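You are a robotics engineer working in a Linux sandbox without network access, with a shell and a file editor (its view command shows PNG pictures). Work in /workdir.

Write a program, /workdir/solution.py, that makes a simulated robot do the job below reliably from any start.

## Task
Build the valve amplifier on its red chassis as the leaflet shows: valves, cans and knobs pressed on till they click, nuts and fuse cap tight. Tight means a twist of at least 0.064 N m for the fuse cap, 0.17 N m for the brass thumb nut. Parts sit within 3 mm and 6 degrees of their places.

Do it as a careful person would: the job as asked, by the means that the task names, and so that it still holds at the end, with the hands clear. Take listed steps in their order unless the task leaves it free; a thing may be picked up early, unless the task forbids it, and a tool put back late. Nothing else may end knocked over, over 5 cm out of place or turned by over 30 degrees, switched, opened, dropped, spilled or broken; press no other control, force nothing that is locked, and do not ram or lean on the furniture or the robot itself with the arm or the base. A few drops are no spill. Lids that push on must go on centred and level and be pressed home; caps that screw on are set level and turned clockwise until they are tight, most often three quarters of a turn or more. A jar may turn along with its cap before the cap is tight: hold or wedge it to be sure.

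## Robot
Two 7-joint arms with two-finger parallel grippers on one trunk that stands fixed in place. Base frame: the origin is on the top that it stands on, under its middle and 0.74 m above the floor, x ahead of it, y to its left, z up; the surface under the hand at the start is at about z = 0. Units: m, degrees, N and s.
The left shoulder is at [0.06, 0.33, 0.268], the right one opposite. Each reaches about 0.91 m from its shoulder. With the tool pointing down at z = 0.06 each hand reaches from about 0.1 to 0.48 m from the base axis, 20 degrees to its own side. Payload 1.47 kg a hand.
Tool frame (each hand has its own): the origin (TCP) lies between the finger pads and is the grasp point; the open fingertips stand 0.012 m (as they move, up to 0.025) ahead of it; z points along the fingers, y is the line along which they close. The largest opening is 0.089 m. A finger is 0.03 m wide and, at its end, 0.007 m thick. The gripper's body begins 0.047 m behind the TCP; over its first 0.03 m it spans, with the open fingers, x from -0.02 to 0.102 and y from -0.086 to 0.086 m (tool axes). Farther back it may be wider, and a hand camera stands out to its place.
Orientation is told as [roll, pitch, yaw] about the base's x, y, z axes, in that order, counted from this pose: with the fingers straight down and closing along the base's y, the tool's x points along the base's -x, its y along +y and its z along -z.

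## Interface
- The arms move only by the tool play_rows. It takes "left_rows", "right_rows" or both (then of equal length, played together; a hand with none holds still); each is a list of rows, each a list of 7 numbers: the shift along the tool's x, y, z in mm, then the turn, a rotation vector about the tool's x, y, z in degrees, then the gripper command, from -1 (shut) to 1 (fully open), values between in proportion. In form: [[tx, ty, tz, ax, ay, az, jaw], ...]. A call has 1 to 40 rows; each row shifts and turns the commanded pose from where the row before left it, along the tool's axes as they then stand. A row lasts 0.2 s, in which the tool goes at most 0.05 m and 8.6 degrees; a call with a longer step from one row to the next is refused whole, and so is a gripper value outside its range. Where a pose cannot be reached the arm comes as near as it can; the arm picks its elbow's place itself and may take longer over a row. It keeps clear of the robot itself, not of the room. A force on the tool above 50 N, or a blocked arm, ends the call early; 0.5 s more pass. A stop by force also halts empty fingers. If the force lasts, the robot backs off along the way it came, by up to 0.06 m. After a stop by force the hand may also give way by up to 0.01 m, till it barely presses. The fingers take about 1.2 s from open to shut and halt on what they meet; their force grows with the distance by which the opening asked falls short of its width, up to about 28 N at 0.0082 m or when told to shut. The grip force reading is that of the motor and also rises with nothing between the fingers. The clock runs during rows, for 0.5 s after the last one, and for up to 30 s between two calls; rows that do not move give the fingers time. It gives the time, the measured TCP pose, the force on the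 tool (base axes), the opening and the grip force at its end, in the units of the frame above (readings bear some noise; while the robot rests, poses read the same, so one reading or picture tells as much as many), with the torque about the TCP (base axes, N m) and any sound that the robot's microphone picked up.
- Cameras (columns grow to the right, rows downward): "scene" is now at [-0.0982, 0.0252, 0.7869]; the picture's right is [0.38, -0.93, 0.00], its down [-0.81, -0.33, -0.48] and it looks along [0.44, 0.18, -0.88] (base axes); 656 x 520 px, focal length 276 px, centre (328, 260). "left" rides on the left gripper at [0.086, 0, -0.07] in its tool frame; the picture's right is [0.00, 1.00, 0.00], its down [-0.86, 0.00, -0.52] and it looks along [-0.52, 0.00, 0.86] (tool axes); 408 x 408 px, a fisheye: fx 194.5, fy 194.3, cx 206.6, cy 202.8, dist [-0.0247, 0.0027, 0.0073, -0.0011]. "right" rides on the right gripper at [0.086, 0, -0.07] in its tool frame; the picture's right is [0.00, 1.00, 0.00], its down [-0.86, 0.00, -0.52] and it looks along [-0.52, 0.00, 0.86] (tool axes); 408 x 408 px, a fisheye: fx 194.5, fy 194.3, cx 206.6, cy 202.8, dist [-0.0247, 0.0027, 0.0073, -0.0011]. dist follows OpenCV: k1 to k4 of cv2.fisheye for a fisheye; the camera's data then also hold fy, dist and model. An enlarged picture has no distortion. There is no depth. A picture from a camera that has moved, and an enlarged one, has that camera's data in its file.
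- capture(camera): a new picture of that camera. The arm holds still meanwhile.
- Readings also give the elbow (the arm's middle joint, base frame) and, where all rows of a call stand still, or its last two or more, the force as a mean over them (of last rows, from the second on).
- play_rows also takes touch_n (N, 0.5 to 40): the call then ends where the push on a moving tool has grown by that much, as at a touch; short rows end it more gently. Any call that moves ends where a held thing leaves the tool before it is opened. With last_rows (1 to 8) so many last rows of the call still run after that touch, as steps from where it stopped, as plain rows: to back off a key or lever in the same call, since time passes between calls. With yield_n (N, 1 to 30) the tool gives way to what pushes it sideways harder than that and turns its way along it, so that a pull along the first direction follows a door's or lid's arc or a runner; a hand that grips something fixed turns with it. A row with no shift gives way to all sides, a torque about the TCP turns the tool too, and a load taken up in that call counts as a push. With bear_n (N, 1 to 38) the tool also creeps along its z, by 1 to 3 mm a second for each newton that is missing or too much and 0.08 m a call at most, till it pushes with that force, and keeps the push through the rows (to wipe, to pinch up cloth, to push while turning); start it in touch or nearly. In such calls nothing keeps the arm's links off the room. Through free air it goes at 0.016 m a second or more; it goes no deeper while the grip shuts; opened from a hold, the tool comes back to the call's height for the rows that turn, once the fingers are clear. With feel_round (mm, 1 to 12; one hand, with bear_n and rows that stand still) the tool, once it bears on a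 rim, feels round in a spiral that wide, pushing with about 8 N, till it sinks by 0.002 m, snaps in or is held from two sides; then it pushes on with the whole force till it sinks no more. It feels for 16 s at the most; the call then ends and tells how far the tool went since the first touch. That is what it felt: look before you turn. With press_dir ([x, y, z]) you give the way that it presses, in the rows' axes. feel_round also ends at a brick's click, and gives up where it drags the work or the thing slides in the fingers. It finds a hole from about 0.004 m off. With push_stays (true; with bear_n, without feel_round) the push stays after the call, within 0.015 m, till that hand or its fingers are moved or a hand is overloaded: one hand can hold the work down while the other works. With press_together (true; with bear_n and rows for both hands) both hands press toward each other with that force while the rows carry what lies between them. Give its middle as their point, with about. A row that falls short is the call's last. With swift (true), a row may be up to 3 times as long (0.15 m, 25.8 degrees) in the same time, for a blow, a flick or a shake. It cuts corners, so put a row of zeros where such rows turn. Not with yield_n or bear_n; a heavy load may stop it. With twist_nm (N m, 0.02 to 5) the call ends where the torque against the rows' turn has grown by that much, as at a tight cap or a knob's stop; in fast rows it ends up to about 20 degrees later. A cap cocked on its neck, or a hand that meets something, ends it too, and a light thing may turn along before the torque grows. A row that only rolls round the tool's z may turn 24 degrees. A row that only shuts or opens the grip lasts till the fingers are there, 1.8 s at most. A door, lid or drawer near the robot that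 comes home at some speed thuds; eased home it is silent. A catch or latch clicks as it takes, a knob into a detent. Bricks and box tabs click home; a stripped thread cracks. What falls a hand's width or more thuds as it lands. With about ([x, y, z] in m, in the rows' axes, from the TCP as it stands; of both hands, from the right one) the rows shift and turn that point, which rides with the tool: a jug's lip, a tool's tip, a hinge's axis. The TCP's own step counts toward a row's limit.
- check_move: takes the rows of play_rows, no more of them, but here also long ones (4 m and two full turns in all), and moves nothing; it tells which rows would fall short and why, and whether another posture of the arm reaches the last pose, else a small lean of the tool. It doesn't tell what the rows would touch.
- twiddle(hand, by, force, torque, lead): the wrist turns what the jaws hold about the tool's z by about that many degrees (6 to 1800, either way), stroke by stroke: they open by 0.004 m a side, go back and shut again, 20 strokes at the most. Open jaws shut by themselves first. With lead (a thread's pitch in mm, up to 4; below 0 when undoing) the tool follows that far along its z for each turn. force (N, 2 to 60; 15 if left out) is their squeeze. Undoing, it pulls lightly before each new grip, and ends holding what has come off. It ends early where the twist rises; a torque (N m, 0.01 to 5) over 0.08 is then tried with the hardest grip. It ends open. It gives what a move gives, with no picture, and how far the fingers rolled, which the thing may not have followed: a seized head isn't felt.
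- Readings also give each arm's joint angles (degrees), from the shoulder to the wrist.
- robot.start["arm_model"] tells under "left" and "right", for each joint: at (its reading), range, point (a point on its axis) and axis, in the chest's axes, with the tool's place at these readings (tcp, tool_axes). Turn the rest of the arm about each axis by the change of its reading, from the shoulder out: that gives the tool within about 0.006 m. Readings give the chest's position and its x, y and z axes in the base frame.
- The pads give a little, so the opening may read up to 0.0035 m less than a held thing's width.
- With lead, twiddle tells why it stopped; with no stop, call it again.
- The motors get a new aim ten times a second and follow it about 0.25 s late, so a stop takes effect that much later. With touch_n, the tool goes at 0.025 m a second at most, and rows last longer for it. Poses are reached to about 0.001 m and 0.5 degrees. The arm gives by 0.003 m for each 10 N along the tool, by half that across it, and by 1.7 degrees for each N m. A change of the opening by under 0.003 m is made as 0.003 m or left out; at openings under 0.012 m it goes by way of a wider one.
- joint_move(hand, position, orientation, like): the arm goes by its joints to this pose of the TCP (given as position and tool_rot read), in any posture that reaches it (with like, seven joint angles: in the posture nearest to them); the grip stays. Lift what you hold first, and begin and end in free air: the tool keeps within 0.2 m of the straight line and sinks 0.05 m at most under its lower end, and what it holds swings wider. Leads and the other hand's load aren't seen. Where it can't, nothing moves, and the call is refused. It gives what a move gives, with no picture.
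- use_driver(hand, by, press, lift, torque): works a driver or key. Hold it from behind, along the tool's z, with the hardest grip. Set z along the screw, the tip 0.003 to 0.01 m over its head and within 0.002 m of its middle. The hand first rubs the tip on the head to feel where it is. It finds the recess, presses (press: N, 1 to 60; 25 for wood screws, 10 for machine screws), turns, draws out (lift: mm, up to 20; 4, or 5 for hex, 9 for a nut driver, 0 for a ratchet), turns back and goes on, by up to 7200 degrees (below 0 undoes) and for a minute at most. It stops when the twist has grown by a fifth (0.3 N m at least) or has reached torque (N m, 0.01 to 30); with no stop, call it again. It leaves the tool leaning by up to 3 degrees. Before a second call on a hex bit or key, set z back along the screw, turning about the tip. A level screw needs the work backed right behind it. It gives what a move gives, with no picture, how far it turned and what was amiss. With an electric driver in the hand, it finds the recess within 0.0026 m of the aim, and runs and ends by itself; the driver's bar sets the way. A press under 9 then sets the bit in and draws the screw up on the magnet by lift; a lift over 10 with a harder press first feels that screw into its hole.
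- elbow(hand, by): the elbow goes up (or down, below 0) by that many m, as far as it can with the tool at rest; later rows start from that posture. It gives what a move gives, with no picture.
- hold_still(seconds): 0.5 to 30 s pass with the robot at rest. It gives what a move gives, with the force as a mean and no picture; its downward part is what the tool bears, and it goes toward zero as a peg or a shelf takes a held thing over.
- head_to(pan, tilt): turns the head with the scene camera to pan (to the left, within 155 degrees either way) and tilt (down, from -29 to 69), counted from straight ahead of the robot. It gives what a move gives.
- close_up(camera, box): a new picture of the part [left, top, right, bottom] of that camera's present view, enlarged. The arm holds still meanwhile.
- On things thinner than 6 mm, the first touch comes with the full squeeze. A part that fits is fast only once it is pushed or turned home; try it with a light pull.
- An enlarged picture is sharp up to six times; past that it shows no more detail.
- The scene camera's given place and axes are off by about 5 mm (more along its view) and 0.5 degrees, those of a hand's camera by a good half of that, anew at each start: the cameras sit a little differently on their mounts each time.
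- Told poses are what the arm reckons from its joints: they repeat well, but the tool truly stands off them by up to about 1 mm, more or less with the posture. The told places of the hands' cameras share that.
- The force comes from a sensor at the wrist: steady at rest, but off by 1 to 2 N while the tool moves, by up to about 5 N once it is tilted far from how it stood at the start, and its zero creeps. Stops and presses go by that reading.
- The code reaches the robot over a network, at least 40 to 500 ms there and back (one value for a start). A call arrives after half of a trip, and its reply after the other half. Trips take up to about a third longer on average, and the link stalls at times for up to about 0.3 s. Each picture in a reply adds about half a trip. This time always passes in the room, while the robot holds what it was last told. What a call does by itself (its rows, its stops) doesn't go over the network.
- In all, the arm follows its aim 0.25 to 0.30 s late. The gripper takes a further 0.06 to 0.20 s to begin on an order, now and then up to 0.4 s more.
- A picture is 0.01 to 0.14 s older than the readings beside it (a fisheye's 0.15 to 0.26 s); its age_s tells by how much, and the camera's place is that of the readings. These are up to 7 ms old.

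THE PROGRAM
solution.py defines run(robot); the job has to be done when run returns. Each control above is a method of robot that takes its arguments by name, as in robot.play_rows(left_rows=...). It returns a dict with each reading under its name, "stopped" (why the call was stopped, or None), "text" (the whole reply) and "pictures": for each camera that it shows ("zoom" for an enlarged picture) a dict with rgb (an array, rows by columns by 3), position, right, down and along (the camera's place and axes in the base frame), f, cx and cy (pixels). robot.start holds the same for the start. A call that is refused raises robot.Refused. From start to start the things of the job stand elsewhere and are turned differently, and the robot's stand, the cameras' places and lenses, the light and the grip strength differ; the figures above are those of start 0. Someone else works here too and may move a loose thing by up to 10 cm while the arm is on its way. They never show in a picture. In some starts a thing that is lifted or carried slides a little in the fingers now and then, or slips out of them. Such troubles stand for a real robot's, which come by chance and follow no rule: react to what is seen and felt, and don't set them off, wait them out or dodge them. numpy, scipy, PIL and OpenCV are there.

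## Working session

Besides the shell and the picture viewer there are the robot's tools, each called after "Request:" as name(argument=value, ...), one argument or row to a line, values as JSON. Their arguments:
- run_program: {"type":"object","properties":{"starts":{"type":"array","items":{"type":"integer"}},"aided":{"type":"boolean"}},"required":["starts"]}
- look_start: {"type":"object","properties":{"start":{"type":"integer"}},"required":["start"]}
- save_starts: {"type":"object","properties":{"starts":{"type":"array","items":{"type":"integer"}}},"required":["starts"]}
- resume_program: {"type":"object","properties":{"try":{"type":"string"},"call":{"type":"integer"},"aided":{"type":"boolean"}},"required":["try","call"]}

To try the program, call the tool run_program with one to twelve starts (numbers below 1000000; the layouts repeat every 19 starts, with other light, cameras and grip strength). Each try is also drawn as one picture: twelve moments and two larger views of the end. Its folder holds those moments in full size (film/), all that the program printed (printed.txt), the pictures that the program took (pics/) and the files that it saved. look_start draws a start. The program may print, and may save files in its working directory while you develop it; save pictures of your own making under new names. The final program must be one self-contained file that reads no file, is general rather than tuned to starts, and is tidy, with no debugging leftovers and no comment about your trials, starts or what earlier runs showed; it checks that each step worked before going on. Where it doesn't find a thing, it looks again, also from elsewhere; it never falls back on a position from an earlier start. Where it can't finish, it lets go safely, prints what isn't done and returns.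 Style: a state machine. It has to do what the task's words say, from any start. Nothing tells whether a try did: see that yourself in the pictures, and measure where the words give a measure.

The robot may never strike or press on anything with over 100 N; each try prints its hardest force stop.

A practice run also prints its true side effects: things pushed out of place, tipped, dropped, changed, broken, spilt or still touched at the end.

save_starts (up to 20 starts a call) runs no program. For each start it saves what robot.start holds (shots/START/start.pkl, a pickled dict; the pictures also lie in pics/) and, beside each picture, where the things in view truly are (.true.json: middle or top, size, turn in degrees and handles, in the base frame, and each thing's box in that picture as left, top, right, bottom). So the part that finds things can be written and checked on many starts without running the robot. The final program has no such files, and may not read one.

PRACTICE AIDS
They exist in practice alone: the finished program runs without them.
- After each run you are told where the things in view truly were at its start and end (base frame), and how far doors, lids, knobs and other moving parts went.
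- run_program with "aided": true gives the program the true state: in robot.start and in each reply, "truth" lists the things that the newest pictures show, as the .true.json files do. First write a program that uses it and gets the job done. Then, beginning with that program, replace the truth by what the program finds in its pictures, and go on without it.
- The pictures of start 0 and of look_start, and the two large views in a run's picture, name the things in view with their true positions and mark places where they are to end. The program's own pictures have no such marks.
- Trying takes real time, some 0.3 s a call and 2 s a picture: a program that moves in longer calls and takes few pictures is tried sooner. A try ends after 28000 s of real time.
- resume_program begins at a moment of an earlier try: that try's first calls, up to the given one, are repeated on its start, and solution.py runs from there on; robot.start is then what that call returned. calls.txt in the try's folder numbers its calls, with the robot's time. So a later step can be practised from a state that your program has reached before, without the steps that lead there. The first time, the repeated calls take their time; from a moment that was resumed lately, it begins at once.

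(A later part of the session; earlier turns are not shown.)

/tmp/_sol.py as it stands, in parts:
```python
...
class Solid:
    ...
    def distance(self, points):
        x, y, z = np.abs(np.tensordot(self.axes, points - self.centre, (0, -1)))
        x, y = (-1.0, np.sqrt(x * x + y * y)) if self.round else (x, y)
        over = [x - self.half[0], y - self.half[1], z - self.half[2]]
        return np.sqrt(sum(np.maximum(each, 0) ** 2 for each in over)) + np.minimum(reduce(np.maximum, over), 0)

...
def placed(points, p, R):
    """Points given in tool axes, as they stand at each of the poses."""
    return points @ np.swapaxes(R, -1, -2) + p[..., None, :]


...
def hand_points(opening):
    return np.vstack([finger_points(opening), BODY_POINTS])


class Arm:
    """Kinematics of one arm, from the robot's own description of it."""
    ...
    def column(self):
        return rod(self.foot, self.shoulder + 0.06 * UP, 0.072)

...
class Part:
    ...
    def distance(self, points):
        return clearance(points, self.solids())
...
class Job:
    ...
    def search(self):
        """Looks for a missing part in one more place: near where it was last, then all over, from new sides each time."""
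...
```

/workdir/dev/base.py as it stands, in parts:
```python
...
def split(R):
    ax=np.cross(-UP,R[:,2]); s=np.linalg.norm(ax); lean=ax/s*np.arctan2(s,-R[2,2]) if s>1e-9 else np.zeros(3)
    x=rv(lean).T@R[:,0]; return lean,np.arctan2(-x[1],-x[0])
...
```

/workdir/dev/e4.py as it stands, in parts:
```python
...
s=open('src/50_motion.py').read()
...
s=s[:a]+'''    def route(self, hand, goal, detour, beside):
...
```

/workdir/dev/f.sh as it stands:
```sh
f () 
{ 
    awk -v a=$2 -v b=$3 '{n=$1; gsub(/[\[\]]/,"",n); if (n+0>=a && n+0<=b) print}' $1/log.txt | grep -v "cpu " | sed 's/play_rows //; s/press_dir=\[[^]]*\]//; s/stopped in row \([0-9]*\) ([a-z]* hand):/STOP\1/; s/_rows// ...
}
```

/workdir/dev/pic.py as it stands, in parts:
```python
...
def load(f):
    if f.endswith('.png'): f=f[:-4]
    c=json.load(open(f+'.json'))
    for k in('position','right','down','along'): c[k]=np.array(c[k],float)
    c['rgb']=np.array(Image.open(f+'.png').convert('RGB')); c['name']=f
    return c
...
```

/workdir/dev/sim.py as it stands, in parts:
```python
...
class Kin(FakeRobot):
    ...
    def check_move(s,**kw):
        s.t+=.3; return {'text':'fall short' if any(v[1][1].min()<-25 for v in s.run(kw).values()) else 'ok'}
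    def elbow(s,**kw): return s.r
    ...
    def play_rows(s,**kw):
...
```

View /workdir/pics/m.png

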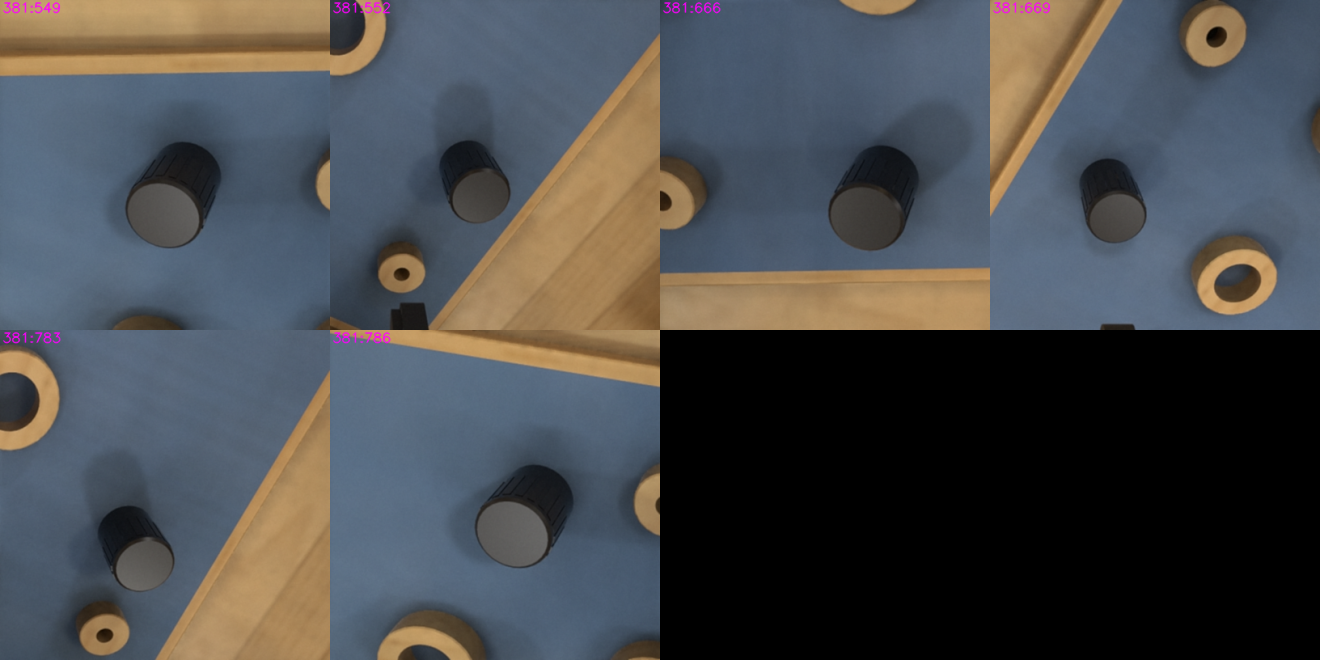

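```bash
cd /workdir/runs; python - <<'E'
import re,glob,numpy as np
n=0
for f in sorted(glob.glob('0[34][0-9]_*/log.txt')):
    if f[:3] not in('036','039','040','042'): continue
    for l in open(f):
        m=re.search(r'\[(\d+)\] INSPECT (.*?) \[.*-> (.*) s([\d.]+) err\[(.*?)\] tilt (\d+)/(\d+)',l)
        if m:
            n+=1; e=np.array(m[5].split(),float); a,b=int(m[6]),int(m[7])
            if abs(a-b)>9 or np.linalg.norm(e)>4.5: print(f[:3],f[9:12],m[1],m[2],m[4],e,a,b)
        elif re.search(r'\] INSPECT .*-> None',l): print(f[:3],f[9:12],l.strip()[:80])
print(n)
E
```

```text
036 304 292 valve guard 1.86 [-1.4 -1.3  0.6] 90 0
036 304 928 knob 1.44 [ 0.9 -2.4  3.4] 150 180
036 305 300 valve guard 1.88 [ 1.1  0.2 -1.4] 90 0
036 306 308 valve guard 1.97 [-0.5  0.2  2.3] 90 0
036 307 321 valve guard 1.91 [-0.1  0.4  0.5] 90 0
036 308 308 valve guard 1.94 [-1.4  0.3 -1.6] 90 0
036 311 336 valve guard 1.85 [ 1.5  0.8 -0.8] 90 0
036 312 291 valve guard 1.73 [-0.6 -1.3  1.5] 90 0
036 313 304 valve guard 1.91 [ 0.1  0.8 -0.2] 90 0
036 315 278 valve guard 1.97 [-1.1 -0.   0.8] 90 0
036 316 306 valve guard 1.79 [-0.  -1.4 -0.5] 90 0
036 316 [558] INSPECT fuse cap [230.1 -47.8  25. ] -> None
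036 317 [260] INSPECT small valve [238.7 -59.4  10.8] -> None
036 317 [303] INSPECT small valve [303.9  -5.3  21. ] -> None
036 317 482 valve guard 1.92 [-0.6 -1.   0. ] 90 0
039 333 332 valve guard 1.98 [1.1 0.5 0.3] 90 0
039 336 442 valve guard 2.03 [ 0.5  0.2 -0.5] 90 0
039 337 332 valve guard 1.80 [-0.1 -0.8 -0.3] 90 0
039 338 336 valve guard 1.84 [-1.4 -0.3  0.2] 90 0
039 339 319 valve guard 1.94 [-0.9  0.6 -1.6] 90 0
039 340 335 valve guard 1.99 [ 0.3 -0.7 -0.4] 90 0
039 341 [215] INSPECT small valve [366.6 580.2  19.5] -> None
039 341 381 valve guard 1.91 [-0.3  1.6  0.7] 90 0
039 343 320 valve guard 1.70 [ 1.2  1.1 -0.1] 90 0
039 345 329 valve guard 1.55 [-1.  -0.8  1.7] 89 0
039 347 424 screening can 1.42 [-3.1  4.8  0.2] 90 90
039 347 504 valve guard 1.84 [-1.3 -1.1 -2.4] 90 0
039 348 [314] INSPECT rectifier [315.6 216.3  95.1] -> None
039 348 502 rectifier 0.59 [ 13.3 495.6 750.2] 92 92
039 348 [508] INSPECT rectifier [296.3  39.6  25.2] -> None
039 348 528 rectifier 0.56 [ 34.7 685.7 787.7] 101 92
039 348 540 rectifier 0.56 [ 34.  688.3 786.5] 98 92
039 348 552 rectifier 0.59 [ 30.8 682.7 784.5] 91 92
039 348 596 rectifier 0.61 [ 26.3 685.9 806.7] 28 92
039 348 608 rectifier 0.57 [ 27.5 688.1 806.5] 32 92
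039 348 620 rectifier 0.61 [ 27.2 688.7 807.5] 32 92
039 348 632 rectifier 0.60 [ 26.9 689.1 807.2] 33 92
039 350 331 valve guard 1.93 [ 0.3  0.5 -0.2] 90 0
039 350 [647] INSPECT fuse cap [236.2 -98.   20.2] -> None
039 350 [656] INSPECT fuse cap [349.  573.4  26.8] -> None
040 364 346 valve guard 1.78 [-1.4 -0.5 -0.3] 90 0
040 364 [470] INSPECT thumb nut [ 272.5 -117.    16. ] -> None
040 366 363 small valve 1.11 [-1.4  4.6 -0.7] 90 90
040 366 591 screening can 1.41 [0.5 5.4 0.3] 90 90
040 366 675 valve guard 1.94 [ 1.   0.3 -1.4] 90 0
040 374 470 valve guard 1.70 [ 0.3 -0.9  1.6] 90 0
040 374 504 valve guard 1.86 [ 1.1 -0.4  1.4] 92 5
040 374 522 valve guard 1.75 [0.9 0.1 2.2] 91 5
040 374 547 valve guard 1.73 [ 0.8 -0.5  4. ] 90 5
040 374 559 valve guard 1.51 [ 0.9 -0.7  8. ] 90 3
040 374 571 valve guard 1.49 [ 0.8 -1.1  8. ] 90 3
040 374 585 valve guard 1.53 [ 1.  -0.8  8.1] 90 3
040 374 597 valve guard 1.51 [ 0.9 -1.1  8. ] 90 3
040 374 609 valve guard 1.48 [ 1. -1.  8.] 90 3
040 374 623 valve guard 1.51 [ 0.9 -1.2  8. ] 90 3
040 374 635 valve guard 1.46 [ 0.6 -0.8  8. ] 90 3
040 377 324 valve guard 1.98 [-1.1 -1.2 -0.8] 90 0
042 380 352 valve guard 2.04 [-0.9  1.   0.1] 90 0
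042 381 340 valve guard 1.89 [1.1 1.  0.4] 90 0
042 381 552 fuse cap 1.23 [-3.8  5.   3.6] 28 0
042 381 669 fuse cap 1.24 [-3.7  3.7  3.6] 29 0
042 383 342 valve guard 1.96 [ 1.  -1.5 -1.2] 90 0
042 385 363 valve guard 1.93 [-0.4 -0.6 -0.2] 90 0
042 386 [330] INSPECT screening can [400.2 141.3  24.5] -> None
042 386 [530] INSPECT screening can [456.2 458.6  24.3] -> None
042 386 [554] INSPECT screening can [456.3 658.9  23.1] -> None
042 386 [762] INSPECT screening can [304.  419.8  41.8] -> None
042 386 822 valve guard 1.86 [-1.8  0.2  1.3] 90 0
042 386 838 valve guard 1.95 [-2.8  0.3  0.8] 90 0
042 388 313 valve guard 1.90 [-2.   0.3  0.9] 90 0
042 389 373 valve guard 1.72 [ 0.7 -0.3  0.9] 90 0
042 391 321 valve guard 1.74 [ 0.3 -0.1  0.6] 90 0
042 391 [789] INSPECT knob [341.9 434.6  18.5] -> None
042 394 330 valve guard 1.88 [-0.6  1.2  0.9] 90 0
042 394 [910] INSPECT knob [ 240.6 -100.1   20.1] -> None
042 396 337 valve guard 1.69 [-0.  -1.2  0.4] 90 0
042 398 329 valve guard 1.96 [0.7 0.2 0.5] 90 0
674
```

```bash
cd /workdir/runs; . ../dev/f.sh; f 042_start386 262 780 175 | grep  "HOLD\|INSPECT s\|phi\|SETBACK\|PUT_DOWN\|PRESS\|thud\|SURVEY \[" | sed "s/SURVEY \[.*/SURVEY/" | tr -s ' ' | awk '/SURVEY/{printf "%s",$0; next} {print}' | head -60; grep "SURVEY \[" 042_start386/log.txt | sed -n '2p;3p;12p;14p' | grep -o "\[[0-9]*\] SURVEY\|('screening can[^)]*)" | tr '\n' ' '
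```

```text
 [267] INSPECT screening can [236.4 413.4 23.1] -> [236. 412.6 23.1] [-0.32, -0.95, -0.0] s1.91 err[0. 0.6 0.1] tilt 90/90
 [272] L phi-105[-43,-4]x-19
 [277] HOLD phi-105[-43,-4]x-19 err[ 1.5 -0.1 -0.1] tilt 45/45 -> phi-105[-43,-4]x-19 err[ 1.5 -0.1 -0.1] tilt 45/45
 [282] R phi0[6,44]x0
 [291] HOLD phi0[6,44]x0 err[ 0.2 2.1 -0.1] tilt 0/1 -> phi0[6,44]x0 err[ 0.2 2.1 -0.1] tilt 0/1
 [293] PRESS screening can 3 40 16.6 
 [294] PRESS screening can 8 3 6.6 
 [295] PRESS screening can 3 3 5.4 
 [296] PRESS screening can 23 3 5.3 
 [297] PRESS screening can 28 3 2.1 
 [298] PRESS screening can 3 3 2.5 
 [299] PRESS screening can 3 14 2.4 
 [300] PRESS screening can 8 3 2.3 
 [301] PRESS screening can 3 3 2.4 
 [302] PRESS screening can 23 3 2.0 
 [303] PRESS screening can 28 3 -2.6 
 [304] PRESS screening can 3 3 -2.6 
 [305] PRESS screening can 3 14 -2.6 
 [306] PRESS screening can 8 3 -2.6 
 [307] PRESS screening can 3 3 -2.6 
 [308] PRESS screening can 23 3 -2.7 
 [309] PRESS screening can 28 3 -5.1 
 [310] PRESS screening can 3 3 -5.0 
 [311] PRESS screening can 3 14 -4.8 
 [312] PRESS screening can 8 3 -4.9 
 [313] PRESS screening can 3 3 -4.8 
 [314] PRESS screening can 23 3 -4.9 
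 [315] PRESS screening can 28 3 -8.6 
 [316] PRESS screening can 3 3 -8.6 
 [316] SETBACK the part did not go home
 [319] HOLD phi0[6,44]x0 err[ 1.1 3. -16.6] tilt 0/1 -> phi0[6,44]x0 err[ 1.1 3. -16.6] tilt 0/1
 [319] == PUT_DOWN first can
 [330] INSPECT screening can [400.2 141.3 24.5] -> None
 [336] SURVEY [351] SURVEY [357] SURVEY [363] SURVEY [377] SURVEY [391] SURVEY [405] SURVEY [419] SURVEY [435] SURVEY [444] INSPECT screening can [406.3 495.1 21.8] -> [406.6 494.4 22.5] [-0.27, -0.96, 0.02] s1.73 err[ 0.6 0.4 -0.5] tilt 89/90
 [449] SETBACK the part has slipped
 [459] SURVEY [471] SURVEY [477] INSPECT screening can [426.4 512.5 24.9] -> [426. 512. 23.3] [-0.17, -0.98, -0.0] s1.49 err[-1. 1. 0.3] tilt 90/90
 [482] L phi-90[-34,-3]x-19
 [487] HOLD phi-90[-34,-3]x-19 err[ 0.9 0.8 -0.5] tilt 45/45 -> phi-90[-34,-3]x-19 err[ 0.9 0.8 -0.5] tilt 45/45
 [492] R phi0[6,43]x-1
 [501] HOLD phi0[6,43]x-1 err[-0.4 1.4 -1. ] tilt 0/0 -> phi0[6,43]x-1 err[-0.4 1.4 -1. ] tilt 0/0
 [503] PRESS screening can 3 40 7.6 
 [504] PRESS screening can 8 3 7.5 
 [505] PRESS screening can 3 3 7.6 
 [506] PRESS screening can 3 14 7.8 
 [507] PRESS screening can 8 3 7.8 
 [508] PRESS screening can 3 3 7.8 
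 [509] PRESS screening can 3 14 7.8 
 [510] PRESS screening can 8 3 7.8 
 [511] PRESS screening can 3 3 7.8 
 [512] PRESS screening can 3 14 7.8 
 [513] PRESS screening can 8 3 7.8 
 [514] PRESS screening can 3 3 7.8 
 [515] PRESS screening can 3 14 0.1 
 [516] PRESS screening can 8 3 -0.1 
 [517] PRESS screening can 3 3 0.1 
 [518] PRESS screening can 23 3 -1.2 CLICK
 [519] PRESS screening can 3 3 -1.4 CLICK
 [521] == INSPECT second can
 [530] INSPECT screening can [456.2 458.6 24.3] -> None
 [536] SURVEY [548] SURVEY [548] == INSPECT second can
[51] SURVEY ('screening can', [236, 413, 23], 1.78) ('screening can', [406, 495, 23], 1.45) [336] SURVEY ('screening can', [406, 495, 23], 1.45) [459] SURVEY ('screening can', [425, 512, 25], 1.36) [536] SURVEY 
```

```bash
cd /workdir/runs; . ../dev/f.sh; f 042_start386 288 330 215 | grep -v "check_move\|close_up\|== \|PRESS" | cut -c1-200| sed 's/T\[[^]]*\]//; s/q\[[^]]*\]//' | awk 'NR<9 || NR>24'; f 042_start386 730 800 175 | grep "INSPECT s\|phi"; cd ../dev;  python - <<'E'
import pickle,numpy as np
np.set_printoptions(precision=3,suppress=True)
rec=pickle.load(open('/workdir/runs/042_start386/rec.pkl','rb'))
for r in rec:
    if 315<r['n']<790:
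        T=[(np.round(np.array(t['centre'])*1e3).astype(int).tolist(),t['tilt']) for t in r['truth'] if 'screening' in t['name']]
        T=[t for t in T if t[0][1]<300]
        if T: print(r['n'],r['tag'][:4],T[0],end='; ')
E
```

```text
288 397.4 joint_move hand=left position=[0.38, 0.65, 0.28] orientation=[-0.1, -0.1, -135.1] like=[25.0, -5.38, -70.01, 114.3, 0.0, 71.08, 0.0]  L [379.3,648.2,279.8] [-0.1,-0.2,-135.0] F[-0.2,0.4,0.6]
290 399.2 right=4 swift=True  R [258.9,306.7,189.4] [0.1,0.6,-119.8] F[-0.2,0.2,0.4]  w28.1/27.9 
   [291] HOLD phi0[6,44]x0  err[ 0.2  2.1 -0.1] tilt 0/1 -> phi0[6,44]x0  err[ 0.2  2.1 -0.1] tilt 0/1
292 401.2 right=6 touch_n=4  R [259.2,306.6,171.6] [0.1,0.5,-119.8] F[-0.2,0.2,0.4]  w27.7/27.9 
293 409.8 right=40 bear_n=3   R [259.3,306.7,125.1] [0.1,0.5,-119.8] F[-0.2,0.3,0.3]  w27.7/27.9 
294 411.0 right=3 bear_n=8   R [259.3,305.3,115.1] [0.1,0.5,-119.8] F[0.1,0.6,0.2]  w27.7/27.7 
295 412.2 right=3 bear_n=3   R [259.1,306.5,113.9] [0.1,0.5,-119.8] F[-0.2,-0.6,3.2]  w27.7/28.4 
296 413.5 right=3 bear_n=23   R [259.1,306.5,113.8] [0.0,1.1,-120.3] F[-2.0,-3.5,20.5]  w27.7/27.3 
313 440.6 right=3 bear_n=3   R [259.9,306.9,103.7] [-0.1,0.6,-120.3] F[0.3,-0.7,4.6]  w27.7/27.8 
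314 441.9 right=3 bear_n=23   R [259.6,306.4,103.6] [-0.1,1.3,-120.3] F[-1.7,-3.5,20.4]  w27.7/28.0 
315 443.1 right=3 bear_n=28   R [259.2,306.5,99.9] [0.1,1.3,-120.3] F[-2.3,-4.2,22.7]  w27.7/27.9 
316 444.3 right=3 bear_n=3   R [259.6,307.0,99.9] [-0.1,0.6,-120.3] F[0.0,-1.1,5.9]  w27.7/28.0 
   [316] SETBACK the part did not go home
317 445.1 right=1  R [259.6,307.0,99.9] [-0.1,0.6,-120.3] F[0.0,-1.1,5.9]  w27.7/27.6 
318 446.3 right=2  R [260.0,306.5,156.9] [-0.2,0.5,-120.3] F[0.0,0.2,0.2]  w27.7/27.9 
   [319] HOLD phi0[6,44]x0  err[  1.1   3.  -16.6] tilt 0/1 -> phi0[6,44]x0  err[  1.1   3.  -16.6] tilt 0/1
321 449.9 right=12 swift=True  R [400.3,139.4,93.2] [0.1,0.5,-129.7] F[-0.1,0.2,0.2]  w27.7/27.7 
322 453.1 right=13 touch_n=4  R [399.9,141.0,56.0] [0.1,0.5,-130.1] F[0.3,0.2,0.2]  w27.7/28.4 
323 454.4 right=1  R [399.8,140.9,55.8] [0.1,0.5,-130.1] F[0.3,0.2,0.3]  w38.8/0.1 
324 455.4 right=2  R [399.4,140.6,105.5] [0.1,0.5,-130.2] F[-0.1,0.0,0.2]  w38.8/0.1 
326 457.2 right=5 swift=True  R [346.2,119.9,149.8] [-0.3,0.1,-70.1] F[0.1,0.2,0.2]  w38.8/0.0 
329 459.8 right=8 swift=True  R [398.4,96.6,148.9] [-0.3,-0.2,170.0] F[0.1,0.4,0.2]  w38.8/0.2 
   [330] INSPECT screening can [400.2 141.3  24.5] -> None
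   [756] == INSPECT second can
   [762] INSPECT screening can [304.  419.8  41.8] -> None
   [774] == INSPECT second can
   [782] INSPECT screening can [403.6 140.2  33. ] -> [397.8 140.2  31.5] [0.0, 0.0, 1.0] s1.14 err[-1.2  1.2 -0.5] tilt 0/0
   [789]  L phi-0[16,53]x0
   [795] HOLD phi-0[16,53]x0  err[-0.9 -1.1 -0.2] tilt 0/0 -> phi-0[16,53]x0  err[-0.9 -1.1 -0.2] tilt 0/0
327 insp ([399, 139, 32], 0); 330 insp ([399, 139, 32], 0); 333 surv ([399, 139, 32], 0); 336 surv ([399, 139, 32], 0); 342 surv ([399, 139, 32], 0); 343 surv ([399, 139, 32], 0); 344 surv ([399, 139, 32], 0); 345 surv ([399, 139, 32], 0); 348 surv ([399, 139, 32], 0); 349 surv ([399, 139, 32], 0); 350 surv ([399, 139, 32], 0); 351 surv ([399, 139, 32], 0); 354 surv ([399, 139, 32], 0); 357 surv ([399, 139, 32], 0); 360 surv ([399, 139, 32], 0); 363 surv ([399, 139, 32], 0); 368 surv ([399, 139, 32], 0); 369 surv ([399, 139, 32], 0); 370 surv ([399, 139, 32], 0); 371 surv ([399, 139, 32], 0); 374 surv ([399, 139, 32], 0); 375 surv ([399, 139, 32], 0); 376 surv ([399, 139, 32], 0); 377 surv ([399, 139, 32], 0); 382 surv ([399, 139, 32], 0); 383 surv ([399, 139, 32], 0); 384 surv ([399, 139, 32], 0); 385 surv ([399, 139, 32], 0); 388 surv ([399, 139, 32], 0); 389 surv ([399, 139, 32], 0); 390 surv ([399, 139, 32], 0); 391 surv ([399, 139, 32], 0); 396 surv ([399, 139, 32], 0); 397 surv ([399, 139, 32], 0); 398 surv ([399, 139, 32], 0); 399 surv ([399, 139, 32], 0); 402 surv ([399, 139, 32], 0); 403 surv ([399, 139, 32], 0); 404 surv ([399, 139, 32], 0); 405 surv ([399, 139, 32], 0); 410 surv ([399, 139, 32], 0); 411 surv ([399, 139, 32], 0); 412 surv ([399, 139, 32], 0); 413 surv ([399, 139, 32], 0); 416 surv ([399, 139, 32], 0); 417 surv ([399, 139, 32], 0); 418 surv ([399, 139, 32], 0); 419 surv ([399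, 139, 32], 0); 426 surv ([399, 139, 32], 0); 427 surv ([399, 139, 32], 0); 428 surv ([399, 139, 32], 0); 429 surv ([399, 139, 32], 0); 432 surv ([399, 139, 32], 0); 433 surv ([399, 139, 32], 0); 434 surv ([399, 139, 32], 0); 435 surv ([399, 139, 32], 0); 441 insp ([399, 139, 32], 0); 444 insp ([399, 139, 32], 0); 456 surv ([399, 139, 32], 0); 459 surv ([399, 139, 32], 0); 462 surv ([399, 139, 32], 0); 463 surv ([399, 139, 32], 0); 464 surv ([399, 139, 32], 0); 465 surv ([399, 139, 32], 0); 468 surv ([399, 139, 32], 0); 469 surv ([399, 139, 32], 0); 470 surv ([399, 139, 32], 0); 471 surv ([399, 139, 32], 0); 474 insp ([399, 139, 32], 0); 477 insp ([399, 139, 32], 0); 487 chec ([310, -61, 252], 45); 497 chec ([203, 235, 350], 0); 501 chec ([399, 139, 32], 0); 527 insp ([399, 139, 32], 0); 530 insp ([399, 139, 32], 0); 533 surv ([399, 139, 32], 0); 536 surv ([399, 139, 32], 0); 539 surv ([399, 139, 32], 0); 540 surv ([399, 139, 32], 0); 541 surv ([399, 139, 32], 0); 542 surv ([399, 139, 32], 0); 545 surv ([399, 139, 32], 0); 546 surv ([399, 139, 32], 0); 547 surv ([399, 139, 32], 0); 548 surv ([399, 139, 32], 0); 551 insp ([399, 139, 32], 0); 554 insp ([399, 139, 32], 0); 557 surv ([399, 139, 32], 0); 558 surv ([399, 139, 32], 0); 559 surv ([399, 139, 32], 0); 560 surv ([399, 139, 32], 0); 563 surv ([399, 139, 32], 0); 564 surv ([399, 139, 32], 0); 565 surv ([399, 139, 32], 0); 566 surv ([399, 139, 32], 0); 569 surv ([399, 139, 32], 0); 572 surv ([399, 139, 32], 0); 575 surv ([399, 139, 32], 0); 578 surv ([399, 139, 32], 0); 583 surv ([399, 139, 32], 0); 584 surv ([399, 139, 32], 0); 585 surv ([399, 139, 32], 0); 586 surv ([399, 139, 32], 0); 589 surv ([399, 139, 32], 0); 590 surv ([399, 139, 32], 0); 591 surv ([399, 139, 32], 0); 592 surv ([399, 139, 32], 0); 595 surv ([399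, 139, 32], 0); 596 surv ([399, 139, 32], 0); 597 surv ([399, 139, 32], 0); 598 surv ([399, 139, 32], 0); 601 surv ([399, 139, 32], 0); 602 surv ([399, 139, 32], 0); 603 surv ([399, 139, 32], 0); 604 surv ([399, 139, 32], 0); 609 surv ([399, 139, 32], 0); 610 surv ([399, 139, 32], 0); 611 surv ([399, 139, 32], 0); 612 surv ([399, 139, 32], 0); 615 surv ([399, 139, 32], 0); 616 surv ([399, 139, 32], 0); 617 surv ([399, 139, 32], 0); 618 surv ([399, 139, 32], 0); 623 surv ([399, 139, 32], 0); 624 surv ([399, 139, 32], 0); 625 surv ([399, 139, 32], 0); 626 surv ([399, 139, 32], 0); 629 surv ([399, 139, 32], 0); 630 surv ([399, 139, 32], 0); 631 surv ([399, 139, 32], 0); 632 surv ([399, 139, 32], 0); 637 surv ([399, 139, 32], 0); 640 surv ([399, 139, 32], 0); 643 surv ([399, 139, 32], 0); 644 surv ([399, 139, 32], 0); 645 surv ([399, 139, 32], 0); 646 surv ([399, 139, 32], 0); 649 surv ([399, 139, 32], 0); 650 surv ([399, 139, 32], 0); 651 surv ([399, 139, 32], 0); 652 surv ([399, 139, 32], 0); 655 surv ([399, 139, 32], 0); 656 surv ([399, 139, 32], 0); 657 surv ([399, 139, 32], 0); 658 surv ([399, 139, 32], 0); 661 surv ([399, 139, 32], 0); 662 surv ([399, 139, 32], 0); 663 surv ([399, 139, 32], 0); 664 surv ([399, 139, 32], 0); 667 surv ([399, 139, 32], 0); 670 surv ([399, 139, 32], 0); 673 surv ([399, 139, 32], 0); 676 surv ([399, 139, 32], 0); 681 surv ([399, 139, 32], 0); 682 surv ([399, 139, 32], 0); 683 surv ([399, 139, 32], 0); 684 surv ([399, 139, 32], 0); 687 surv ([399, 139, 32], 0); 688 surv ([399, 139, 32], 0); 689 surv ([399, 139, 32], 0); 690 surv ([399, 139, 32], 0); 693 surv ([399, 139, 32], 0); 694 surv ([399, 139, 32], 0); 695 surv ([399, 139, 32], 0); 696 surv ([399, 139, 32], 0); 699 surv ([399, 139, 32], 0); 700 surv ([399, 139, 32], 0); 701 surv ([399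, 139, 32], 0); 702 surv ([399, 139, 32], 0); 707 surv ([399, 139, 32], 0); 708 surv ([399, 139, 32], 0); 709 surv ([399, 139, 32], 0); 710 surv ([399, 139, 32], 0); 713 surv ([399, 139, 32], 0); 714 surv ([399, 139, 32], 0); 715 surv ([399, 139, 32], 0); 716 surv ([399, 139, 32], 0); 721 surv ([399, 139, 32], 0); 722 surv ([399, 139, 32], 0); 723 surv ([399, 139, 32], 0); 724 surv ([399, 139, 32], 0); 727 surv ([399, 139, 32], 0); 728 surv ([399, 139, 32], 0); 729 surv ([399, 139, 32], 0); 730 surv ([399, 139, 32], 0); 733 surv ([399, 139, 32], 0); 734 surv ([399, 139, 32], 0); 735 surv ([399, 139, 32], 0); 736 surv ([399, 139, 32], 0); 739 surv ([399, 139, 32], 0); 740 surv ([399, 139, 32], 0); 741 surv ([399, 139, 32], 0); 742 surv ([399, 139, 32], 0); 747 surv ([399, 139, 32], 0); 748 surv ([399, 139, 32], 0); 749 surv ([399, 139, 32], 0); 750 surv ([399, 139, 32], 0); 753 surv ([399, 139, 32], 0); 754 surv ([399, 139, 32], 0); 755 surv ([399, 139, 32], 0); 756 surv ([399, 139, 32], 0); 759 insp ([399, 139, 32], 0); 762 insp ([399, 139, 32], 0); 765 surv ([399, 139, 32], 0); 766 surv ([399, 139, 32], 0); 767 surv ([399, 139, 32], 0); 768 surv ([399, 139, 32], 0); 771 surv ([399, 139, 32], 0); 772 surv ([399, 139, 32], 0); 773 surv ([399, 139, 32], 0); 774 surv ([399, 139, 32], 0); 779 insp ([399, 139, 32], 0); 782 insp ([399, 139, 32], 0); 
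```

```bash
cd /workdir; cp -r dev/src dev/src_042; cat > solution.py <<'E'
import numpy as np
from scipy.spatial.transform import Rotation
def run(robot):
    r=robot.start
    def show(tag,r):
        print(tag,np.round(np.array(r['right_position'])*1e3,1),r['right_tool_rot'],r['right_ft_force'],np.round(r['right_joint angles']),r['right_elbow'],r.get('stopped'),[l[:200] for l in r['text'].split('\n') if not l.startswith(('left','right_','time','chest','head','right joints'))])
    def rows(r,d,n,jaw=2*72/88.7-1):
        R=Rotation.from_euler('xyz',r['right_tool_rot'],degrees=True).as_matrix()*[-1,1,-1]
        return [[*map(float,np.array(d)@R/n),0,0,0,jaw]]*n
    show('start',r)
    for d in([0,0,-7],[3,0,-7],[0,3,-7],[0,-3,-7]): print(d,robot.check_move(right_rows=rows(r,d,3))['text'][:250])
    r=robot.hold_still(seconds=1); show('still',r)
    r=robot.play_rows(right_rows=rows(r,[0,0,28.5-1e3*r['right_position'][2]],3),touch_n=4); show('again',r)
    r=robot.play_rows(right_rows=rows(r,[0,0,28.5-1e3*r['right_position'][2]],3)); show('plain',r)
    r=robot.elbow(hand='right',by=0.05); show('elbow',r)
    r=robot.play_rows(right_rows=rows(r,[0,0,28.5-1e3*r['right_position'][2]],3),touch_n=4); show('again',r)
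E
python - <<'E'
import pickle
s=pickle.load(open('/workdir/shots/13/start.pkl','rb'))
print(s['arm_model']['right']['range'],s['arm_model']['left']['range'])
E
sed -n 176,181p runs/042_start393/calls.txt | cut -c1-150
```

```text
[[-175.0, 175.0], [-116.0, 118.0], [-175.0, 175.0], [-3.0, 181.0], [-175.0, 175.0], [-95.0, 178.0], [-175.0, 175.0]] [[-175.0, 175.0], [-116.0, 118.0], [-175.0, 175.0], [-3.0, 181.0], [-175.0, 175.0], [-95.0, 178.0], [-175.0, 175.0]]
176 262.8 s check_move
177 268.5 s play_rows
178 271.2 s play_rows
179 272.5 s play_rows
180 272.9 s check_move
181 277.5 s play_rows
```

Request:
resume_program(
  try="042_start393",
  call=178,
  aided=true,
)

```text
start 393: the program ran to its end; ended at 279 s after 9 calls; force stops 0; side effects: none; picture: runs/043_start393/film.png
truly, at the start (base frame, m): amplifier chassis middle [0.303, 0.228, 0.077], turned 16.0 degrees; fuse middle [0.23, 0.01, 0.025], turned -90.0 degrees; valve guard middle [0.375, -0.07, 0.02], turned -90.0 degrees; small valve middle [0.223, 0.313, 0.011], turned -80.0 degrees; screening can middle [0.357, 0.609, 0.021], turned -31.0 degrees; power valve middle [0.305, 0.01, 0.053], turned -90.0 degrees; small valve middle [0.345, 0.529, 0.02], turned -65.0 degrees; screening can middle [0.414, 0.43, 0.022], turned 66.0 degrees; power valve middle [0.257, -0.143, 0.024], turned 52.0 degrees; rectifier valve middle [0.251, -0.06, 0.024], turned -119.0 degrees; cream knob middle [0.259, 0.593, 0.019], turned 26.0 degrees; cream knob middle [0.196, 0.491, 0.019], turned -40.0 degrees; cream knob middle [0.244, 0.515, 0.019], turned -173.0 degrees; fuse cap middle [0.172, -0.041, 0.011], turned 170.0 degrees; brass thumb nut middle [0.199, -0.111, 0.016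], turned -32.0 degrees; brass thumb nut middle [0.202, -0.183, 0.016], turned -162.0 degrees
truly, at the end (base frame, m): amplifier chassis middle [0.303, 0.228, 0.077], turned 16.0 degrees; fuse middle [0.23, 0.01, 0.025], turned -90.0 degrees; valve guard middle [0.375, -0.07, 0.02], turned -90.0 degrees; small valve middle [0.223, 0.313, 0.011], turned -80.0 degrees; screening can middle [0.357, 0.609, 0.021], turned -31.0 degrees; power valve middle [0.38, 0.244, 0.088], turned -40.0 degrees; small valve middle [0.345, 0.529, 0.02], turned -65.0 degrees; screening can middle [0.414, 0.43, 0.022], turned 66.0 degrees; power valve middle [0.328, 0.229, 0.088], turned -112.0 degrees; rectifier valve middle [0.289, 0.281, 0.082], turned -121.0 degrees; cream knob middle [0.259, 0.593, 0.019], turned 26.0 degrees; cream knob middle [0.196, 0.491, 0.019], turned -40.0 degrees; cream knob middle [0.244, 0.515, 0.019], turned -173.0 degrees; fuse cap middle [0.172, -0.041, 0.011], turned 170.0 degrees; brass thumb nut middle [0.199, -0.111, 0.016], turned -32.0 degrees; brass thumb nut middle [0.202, -0.183, 0.016], turned -162.0 degrees
start [223.1 322.3  35.3] [1.6, 9.8, 99.3] [0.2, 0.2, 0.1] [ 64.  72.  37.  41. -37.  85. 169.] [0.1621, -0.0551, 0.3199] None []
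[0, 0, -7] every row is in reach
[3, 0, -7] every row is in reach
[0, 3, -7] every row is in reach
[0, -3, -7] every row is in reach
still [223.2 322.3  35.3] [1.6, 9.8, 99.3] [0.3, 0.0, -0.1] [ 64.  72.  37.  41. -37.  85. 169.] [0.1621, -0.0551, 0.3199] None []
again [223.2 322.3  35.3] [1.6, 9.8, 99.3] [0.3, 0.2, 0.1] [ 64.  72.  37.  41. -37.  85. 169.] [0.1621, -0.0551, 0.3199] None []
plain [223.2 322.3  35.4] [1.6, 9.8, 99.3] [0.1, 0.1, 0.2] [ 64.  72.  37.  41. -37.  85. 169.] [0.1621, -0.0551, 0.3199] None []
elbow [223.1 322.3  35.3] [1.6, 9.8, 99.3] [0.3, 0.4, -0.1] [ 64.  72.  37.  41. -37.  85. 169.] [0.1621, -0.0551, 0.3199] None ['right hand out of reach, approached as far as the arm can: row 1']
again [223.2 322.3  35.3] [1.6, 9.8, 99.3] [0.3, 0.3, 0.0] [ 64.  72.  37.  41. -37.  85. 169.] [0.1621, -0.0551, 0.3199] None []
```

```bash
cd /workdir; python - <<'E'
s=open('solution.py').read()
s=s[:s.index("    for d in")]+'''    def to(r,p,tag,**k):
        r=robot.play_rows(right_rows=rows(r,np.array(p)-1e3*np.array(r['right_position']),4,**k),touch_n=4); show(tag,r); return r
    for d in([0,0,-20],[10,0,-20],[0,10,-20],[0,-10,-20],[-10,0,-20]): print(d,robot.check_move(right_rows=rows(r,d,3))['text'][:250])
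    r=to(r,[227,322.3,28.5],'+x')
    r=to(r,[223,322.3,45],'up')
    r=to(r,[223,327,28.5],'+y')
    r=to(r,[223,322.3,45],'up')
    r=to(r,[223,319,28.5],'-y')
    r=to(r,[223,322.3,45],'up')
    r=to(r,[219,322.3,28.5],'-x')
    r=to(r,[223,322.3,60],'up')
    r=robot.elbow(hand='right',by=0.05); show('elbow',r)
    r=to(r,[223,322.3,40],'down')
    r=to(r,[223,322.3,28.5],'down')
'''
open('solution.py','w').write(s)
E
```

```text
(no output)
```

Request:
resume_program(
  try="042_start393",
  call=178,
)

```text
start 393: the program ran to its end; ended at 289 s after 16 calls; force stops 0; side effects: none; picture: runs/044_start393/film.png
truly, at the start (base frame, m): amplifier chassis middle [0.303, 0.228, 0.077], turned 16.0 degrees; fuse middle [0.23, 0.01, 0.025], turned -90.0 degrees; valve guard middle [0.375, -0.07, 0.02], turned -90.0 degrees; small valve middle [0.223, 0.313, 0.011], turned -80.0 degrees; screening can middle [0.357, 0.609, 0.021], turned -31.0 degrees; power valve middle [0.305, 0.01, 0.053], turned -90.0 degrees; small valve middle [0.345, 0.529, 0.02], turned -65.0 degrees; screening can middle [0.414, 0.43, 0.022], turned 66.0 degrees; power valve middle [0.257, -0.143, 0.024], turned 52.0 degrees; rectifier valve middle [0.251, -0.06, 0.024], turned -119.0 degrees; cream knob middle [0.259, 0.593, 0.019], turned 26.0 degrees; cream knob middle [0.196, 0.491, 0.019], turned -40.0 degrees; cream knob middle [0.244, 0.515, 0.019], turned -173.0 degrees; fuse cap middle [0.172, -0.041, 0.011], turned 170.0 degrees; brass thumb nut middle [0.199, -0.111, 0.016], turned -32.0 degrees; brass thumb nut middle [0.202, -0.183, 0.016], turned -162.0 degrees
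truly, at the end (base frame, m): amplifier chassis middle [0.303, 0.228, 0.077], turned 16.0 degrees; valve guard middle [0.375, -0.07, 0.02], turned -90.0 degrees; small valve middle [0.225, 0.312, 0.011], turned -80.0 degrees; screening can middle [0.357, 0.609, 0.021], turned -31.0 degrees; power valve middle [0.38, 0.244, 0.088], turned -40.0 degrees; small valve middle [0.345, 0.529, 0.02], turned -65.0 degrees; screening can middle [0.414, 0.43, 0.022], turned 66.0 degrees; power valve middle [0.328, 0.229, 0.088], turned -112.0 degrees; rectifier valve middle [0.289, 0.281, 0.082], turned -121.0 degrees; cream knob middle [0.259, 0.593, 0.019], turned 26.0 degrees; cream knob middle [0.196, 0.491, 0.019], turned -40.0 degrees; cream knob middle [0.244, 0.515, 0.019], turned -173.0 degrees; fuse cap middle [0.172, -0.041, 0.011], turned 170.0 degrees; brass thumb nut middle [0.202, -0.183, 0.016], turned -162.0 degrees; small valve board middle [0.3, 0.495, 0.009], turned -90.0 degrees; blue plug middle [0.449, 0.496, 0.015], turned 49.0 degrees
clear posture reaches the last pose from here; it does with the tool turned by [18.0, 24.0, -4.0] degrees about the base axes)
+x [215.9 322.2  34.7] [2.5, 10.1, 101.7] [0.6, -0.6, -0.5] [ 62.  74.  46.  40. -45.  88. 169.] [0.1641, -0.0539, 0.312] stopped in row 2 (right hand): the arm was blocked (hand on the robot's body); the commanded pose is now the measured one ['stops so far: 1', "stopped in row 2 (right hand): the arm was blocked (hand on the robot's body); the commanded pose is now the measured one"]
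up [222.6 322.8  45.4] [1.4, 10.3, 101.5] [0.3, 0.0, -0.1] [ 62.  74.  46.  38. -45.  89. 168.] [0.1611, -0.054, 0.315] None ['stops so far: 1']
+y [222.5 324.8  35.5] [1.4, 10.3, 101.5] [0.3, 0.2, -0.3] [ 64.  75.  45.  36. -45.  89. 168.] [0.1571, -0.051, 0.3059] None ["right hand out of reach, approached as far as the arm can: row 3 (row 3: the arm would meet the robot's body; short by 0.003 m and 0.0 degrees)", 'stops so far: 1']
up [223.5 322.1  45.2] [1.4, 10.2, 101.5] [0.3, -0.2, -0.1] [ 62.  74.  46.  39. -45.  89. 168.] [0.1621, -0.0549, 0.3159] None ['stops so far: 1']
-y [223.  320.   35.9] [1.4, 10.2, 101.5] [0.6, 0.0, -0.3] [ 61.  73.  45.  42. -45.  87. 169.] [0.167, -0.0571, 0.3169] None ["right hand out of reach, approached as far as the arm can: row 4 (row 4: the arm would meet the robot's body; short by 0.004 m and 0.0 degrees)", 'stops so far: 1']
up [223.3 322.9  44.1] [1.4, 10.2, 101.5] [-0.1, -0.1, -0.5] [ 63.  74.  45.  38. -45.  89. 168.] [0.1608, -0.0539, 0.3142] None ['stops so far: 1']
-x [222.  322.5  37.9] [1.4, 10.3, 101.5] [0.5, -0.2, -0.4] [ 62.  74.  45.  39. -45.  88. 168.] [0.1619, -0.0541, 0.313] None ["right hand out of reach, approached as far as the arm can: row 3 (row 3: the arm would meet the robot's body; short by 0.004 m and 0.0 degrees)", 'stops so far: 1']
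up [222.2 322.4  60. ] [1.4, 10.2, 101.5] [-0.4, 0.1, -0.3] [ 63.  72.  45.  38. -44.  90. 168.] [0.159, -0.0538, 0.3211] None ['stops so far: 1']
elbow [222.6 322.3  59.8] [1.4, 10.3, 101.4] [0.4, 0.2, -0.4] [ 72.  67.  14.  40. -16.  84. 160.] [0.1381, -0.0509, 0.3361] None ['right hand out of reach, approached as far as the arm can: row 1', 'stops so far: 1']
down [222.5 321.8  39.4] [1.4, 10.3, 101.4] [0.2, 0.1, -0.4] [ 72.  68.  14.  41. -16.  82. 161.] [0.139, -0.0498, 0.3309] None ['stops so far: 1']
down [223.2 322.3  35.6] [1.4, 10.2, 101.5] [0.5, 0.3, -0.1] [ 72.  68.  14.  41. -16.  82. 161.] [0.1391, -0.0501, 0.3289] None ['stops so far: 1']
```

```bash
cd /workdir/dev; cat > k1.py <<'E'
from h1 import *
s=pickle.load(open('/workdir/shots/13/start.pkl','rb'))
arm=Arm(s['arm_model']['left'],s['chest position'],s['chest axes']); col=arm.column(); print(arm.foot*1e3)
def pose(p,r): return np.array(p)*1e-3,Rotation.from_euler('xyz',r,degrees=True).as_matrix()*[-1,1,-1]
for p,r,w in(([223,322.2,35.3],[1.6,9.8,99.3],.072),([220,320.4,45.4],[-3.4,0,100.5],.0644),([222,322.5,37.9],[1.4,10.3,101.5],.072),([222.5,324.8,35.5],[1.4,10.3,101.5],.072),([223,320,35.9],[1.4,10.3,101.5],.072),([222.3,322.5,56.7],[1.6,9.8,99.3],.072),([215.9,322.2,34.7],[2.5,10.1,101.7],.072)):
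    P=placed(hand_points(w),*pose(p,r)); d=col.distance(P); print(p,round(d.min()*1e3,1),P[d.argmin()]*1e3)
E
python k1.py; cd ../runs; grep -h "touch_n" 0*_start108/log.txt 0*_start374/log.txt 0*_start336/log.txt 0*_start317/log.txt| grep " \[2[0-3][0-9]\.[0-9],3[0-3][0-9]\.[0-9],[2-5][0-9]\.[0-9]\]" | cut -c1-150; ls ../shots | tr '\n' ' '
```

```text
[ 60.1 330.    0. ]
[223, 322.2, 35.3] 4.9 [136.8 325.1  85.5]
[220, 320.4, 45.4] 3.1 [133.1 312.4  88.4]
[222, 322.5, 37.9] 3.8 [135.5 322.4  87.7]
[222.5, 324.8, 35.5] 4.1 [136.  324.7  85.3]
[223, 320, 35.9] 5.1 [136.5 319.9  85.7]
[222.3, 322.5, 56.7] 4.2 [136.1 325.4 106.9]
[215.9, 322.2, 34.7] -1.2 [130.4 322.2  86.2]
169 258.2 play_rows right_rows=9 touch_n=4  R [219.7,322.4,42.8] [-2.6,0.0,100.5] F[0.1,-0.3,0.5] T[0.05,0.01,0.02] w72.2/0.1 q[-74,-63,131,69,45,66,1
259 390.2 play_rows right_rows=9 touch_n=4  R [222.1,322.5,39.2] [-2.1,-0.1,99.6] F[-0.1,0.0,0.7] T[0.01,-0.03,0.02] w72.2/0.0 q[-74,-64,129,68,47,67,
322 454.2 play_rows left_rows=8 touch_n=4  L [229.3,320.9,44.7] [-25.2,-0.1,-30.0] F[-0.5,-0.7,0.6] T[0.06,-0.04,0.02] w0.0/20.8 q[-45,-26,34,172,39,5
339 482.3 play_rows left_rows=7 touch_n=4  L [234.6,321.8,44.6] [-25.3,0.1,-60.2] F[-0.7,-0.5,1.2] T[0.05,-0.02,-0.01] w0.0/20.5 q[-27,-17,21,167,19,5
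350 502.9 play_rows left_rows=11 touch_n=4  L [230.2,333.6,32.1] [11.4,-28.4,-176.6] F[-0.4,-0.3,-0.3] T[0.02,-0.03,0.01] w28.9/0.1 q[15,-8,-27,164,5,
168 296.8 play_rows right_rows=9 touch_n=4  R [221.6,322.5,36.9] [1.2,10.0,99.8] F[0.1,-0.2,-0.3] T[0.0,0.03,-0.02] w71.9/0.0 q[64,72,38,41,-38,86,169
221 396.5 play_rows right_rows=9 touch_n=4  R [223.3,322.1,34.1] [1.7,9.9,99.8] F[0.3,0.0,-0.3] T[-0.03,0.05,-0.01] w71.9/0.0 q[62,73,42,40,-41,86,169
234 427.2 play_rows left_rows=10 touch_n=4  L [222.1,324.7,50.4] [2.8,39.9,101.3] F[-0.7,0.9,-1.5] T[-0.28,-0.11,0.05] w72.5/0.0 q[12,-61,-90,177,-42,
280 500.4 play_rows left_rows=7 touch_n=4  L [227.6,322.1,44.7] [-25.0,-0.2,-29.9] F[-1.1,0.7,-0.8] T[-0.16,-0.1,0.08] w0.0/23.2 q[-45,-27,34,173,39,5
297 536.8 play_rows left_rows=9 touch_n=4  L [222.7,325.0,50.9] [1.0,39.8,98.2] F[-0.8,1.1,-1.5] T[-0.29,-0.12,0.06] w72.5/0.1 q[6,-41,-68,180,-10,49,
310 567.6 play_rows right_rows=8 touch_n=4  R [222.2,323.2,29.2] [1.7,0.0,97.3] F[-0.1,0.3,-0.2] T[-0.05,0.0,0.01] w71.9/0.1 q[-76,-68,127,65,53,71,13
158 268.4 play_rows right_rows=10 touch_n=4  R [218.4,321.5,43.0] [-2.3,0.2,100.7] F[-0.1,-0.6,0.3] T[0.08,-0.02,0.03] w63.9/0.0 q[53,59,40,70,-40,64,
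216 377.7 play_rows right_rows=7 touch_n=4  R [221.2,322.7,37.6] [-1.1,0.0,99.7] F[0.3,-0.4,0.1] T[0.06,0.03,0.01] w72.4/0.1 q[52,61,41,68,-41,65,176]
246 434.3 play_rows right_rows=7 touch_n=4  R [222.1,322.0,33.1] [0.3,-0.1,98.9] F[0.1,-0.5,0.2] T[0.07,0.0,0.01] w72.4/0.0 q[52,62,42,68,-40,65,175]
338 564.2 play_rows left_rows=7 touch_n=4  L [225.0,321.4,44.4] [-25.3,-0.1,-30.1] F[-0.8,0.8,2.4] T[-0.02,-0.08,0.05] w0.0/22.4 q[-28,-24,14,174,29,5
355 595.8 play_rows left_rows=10 touch_n=4  L [222.9,326.8,38.0] [22.7,-26.0,176.0] F[0.1,1.7,0.9] T[0.03,-0.06,0.04] w28.7/0.0 q[0,-9,-16,164,13,56,-
365 617.4 play_rows left_rows=9 touch_n=4  L [224.8,326.9,36.0] [-22.1,26.1,-4.7] F[0.6,1.5,0.7] T[0.03,-0.01,0.03] w28.7/0.0 q[-43,-9,30,164,20,57,15
0 1 10 11 12 126 13 131 14 140 141 142 143 144 145 146 147 148 149 15 150 151 152 16 169 17 18 188 2 207 226 24 245 264 3 4 43 5 6 62 7 8 9 
```

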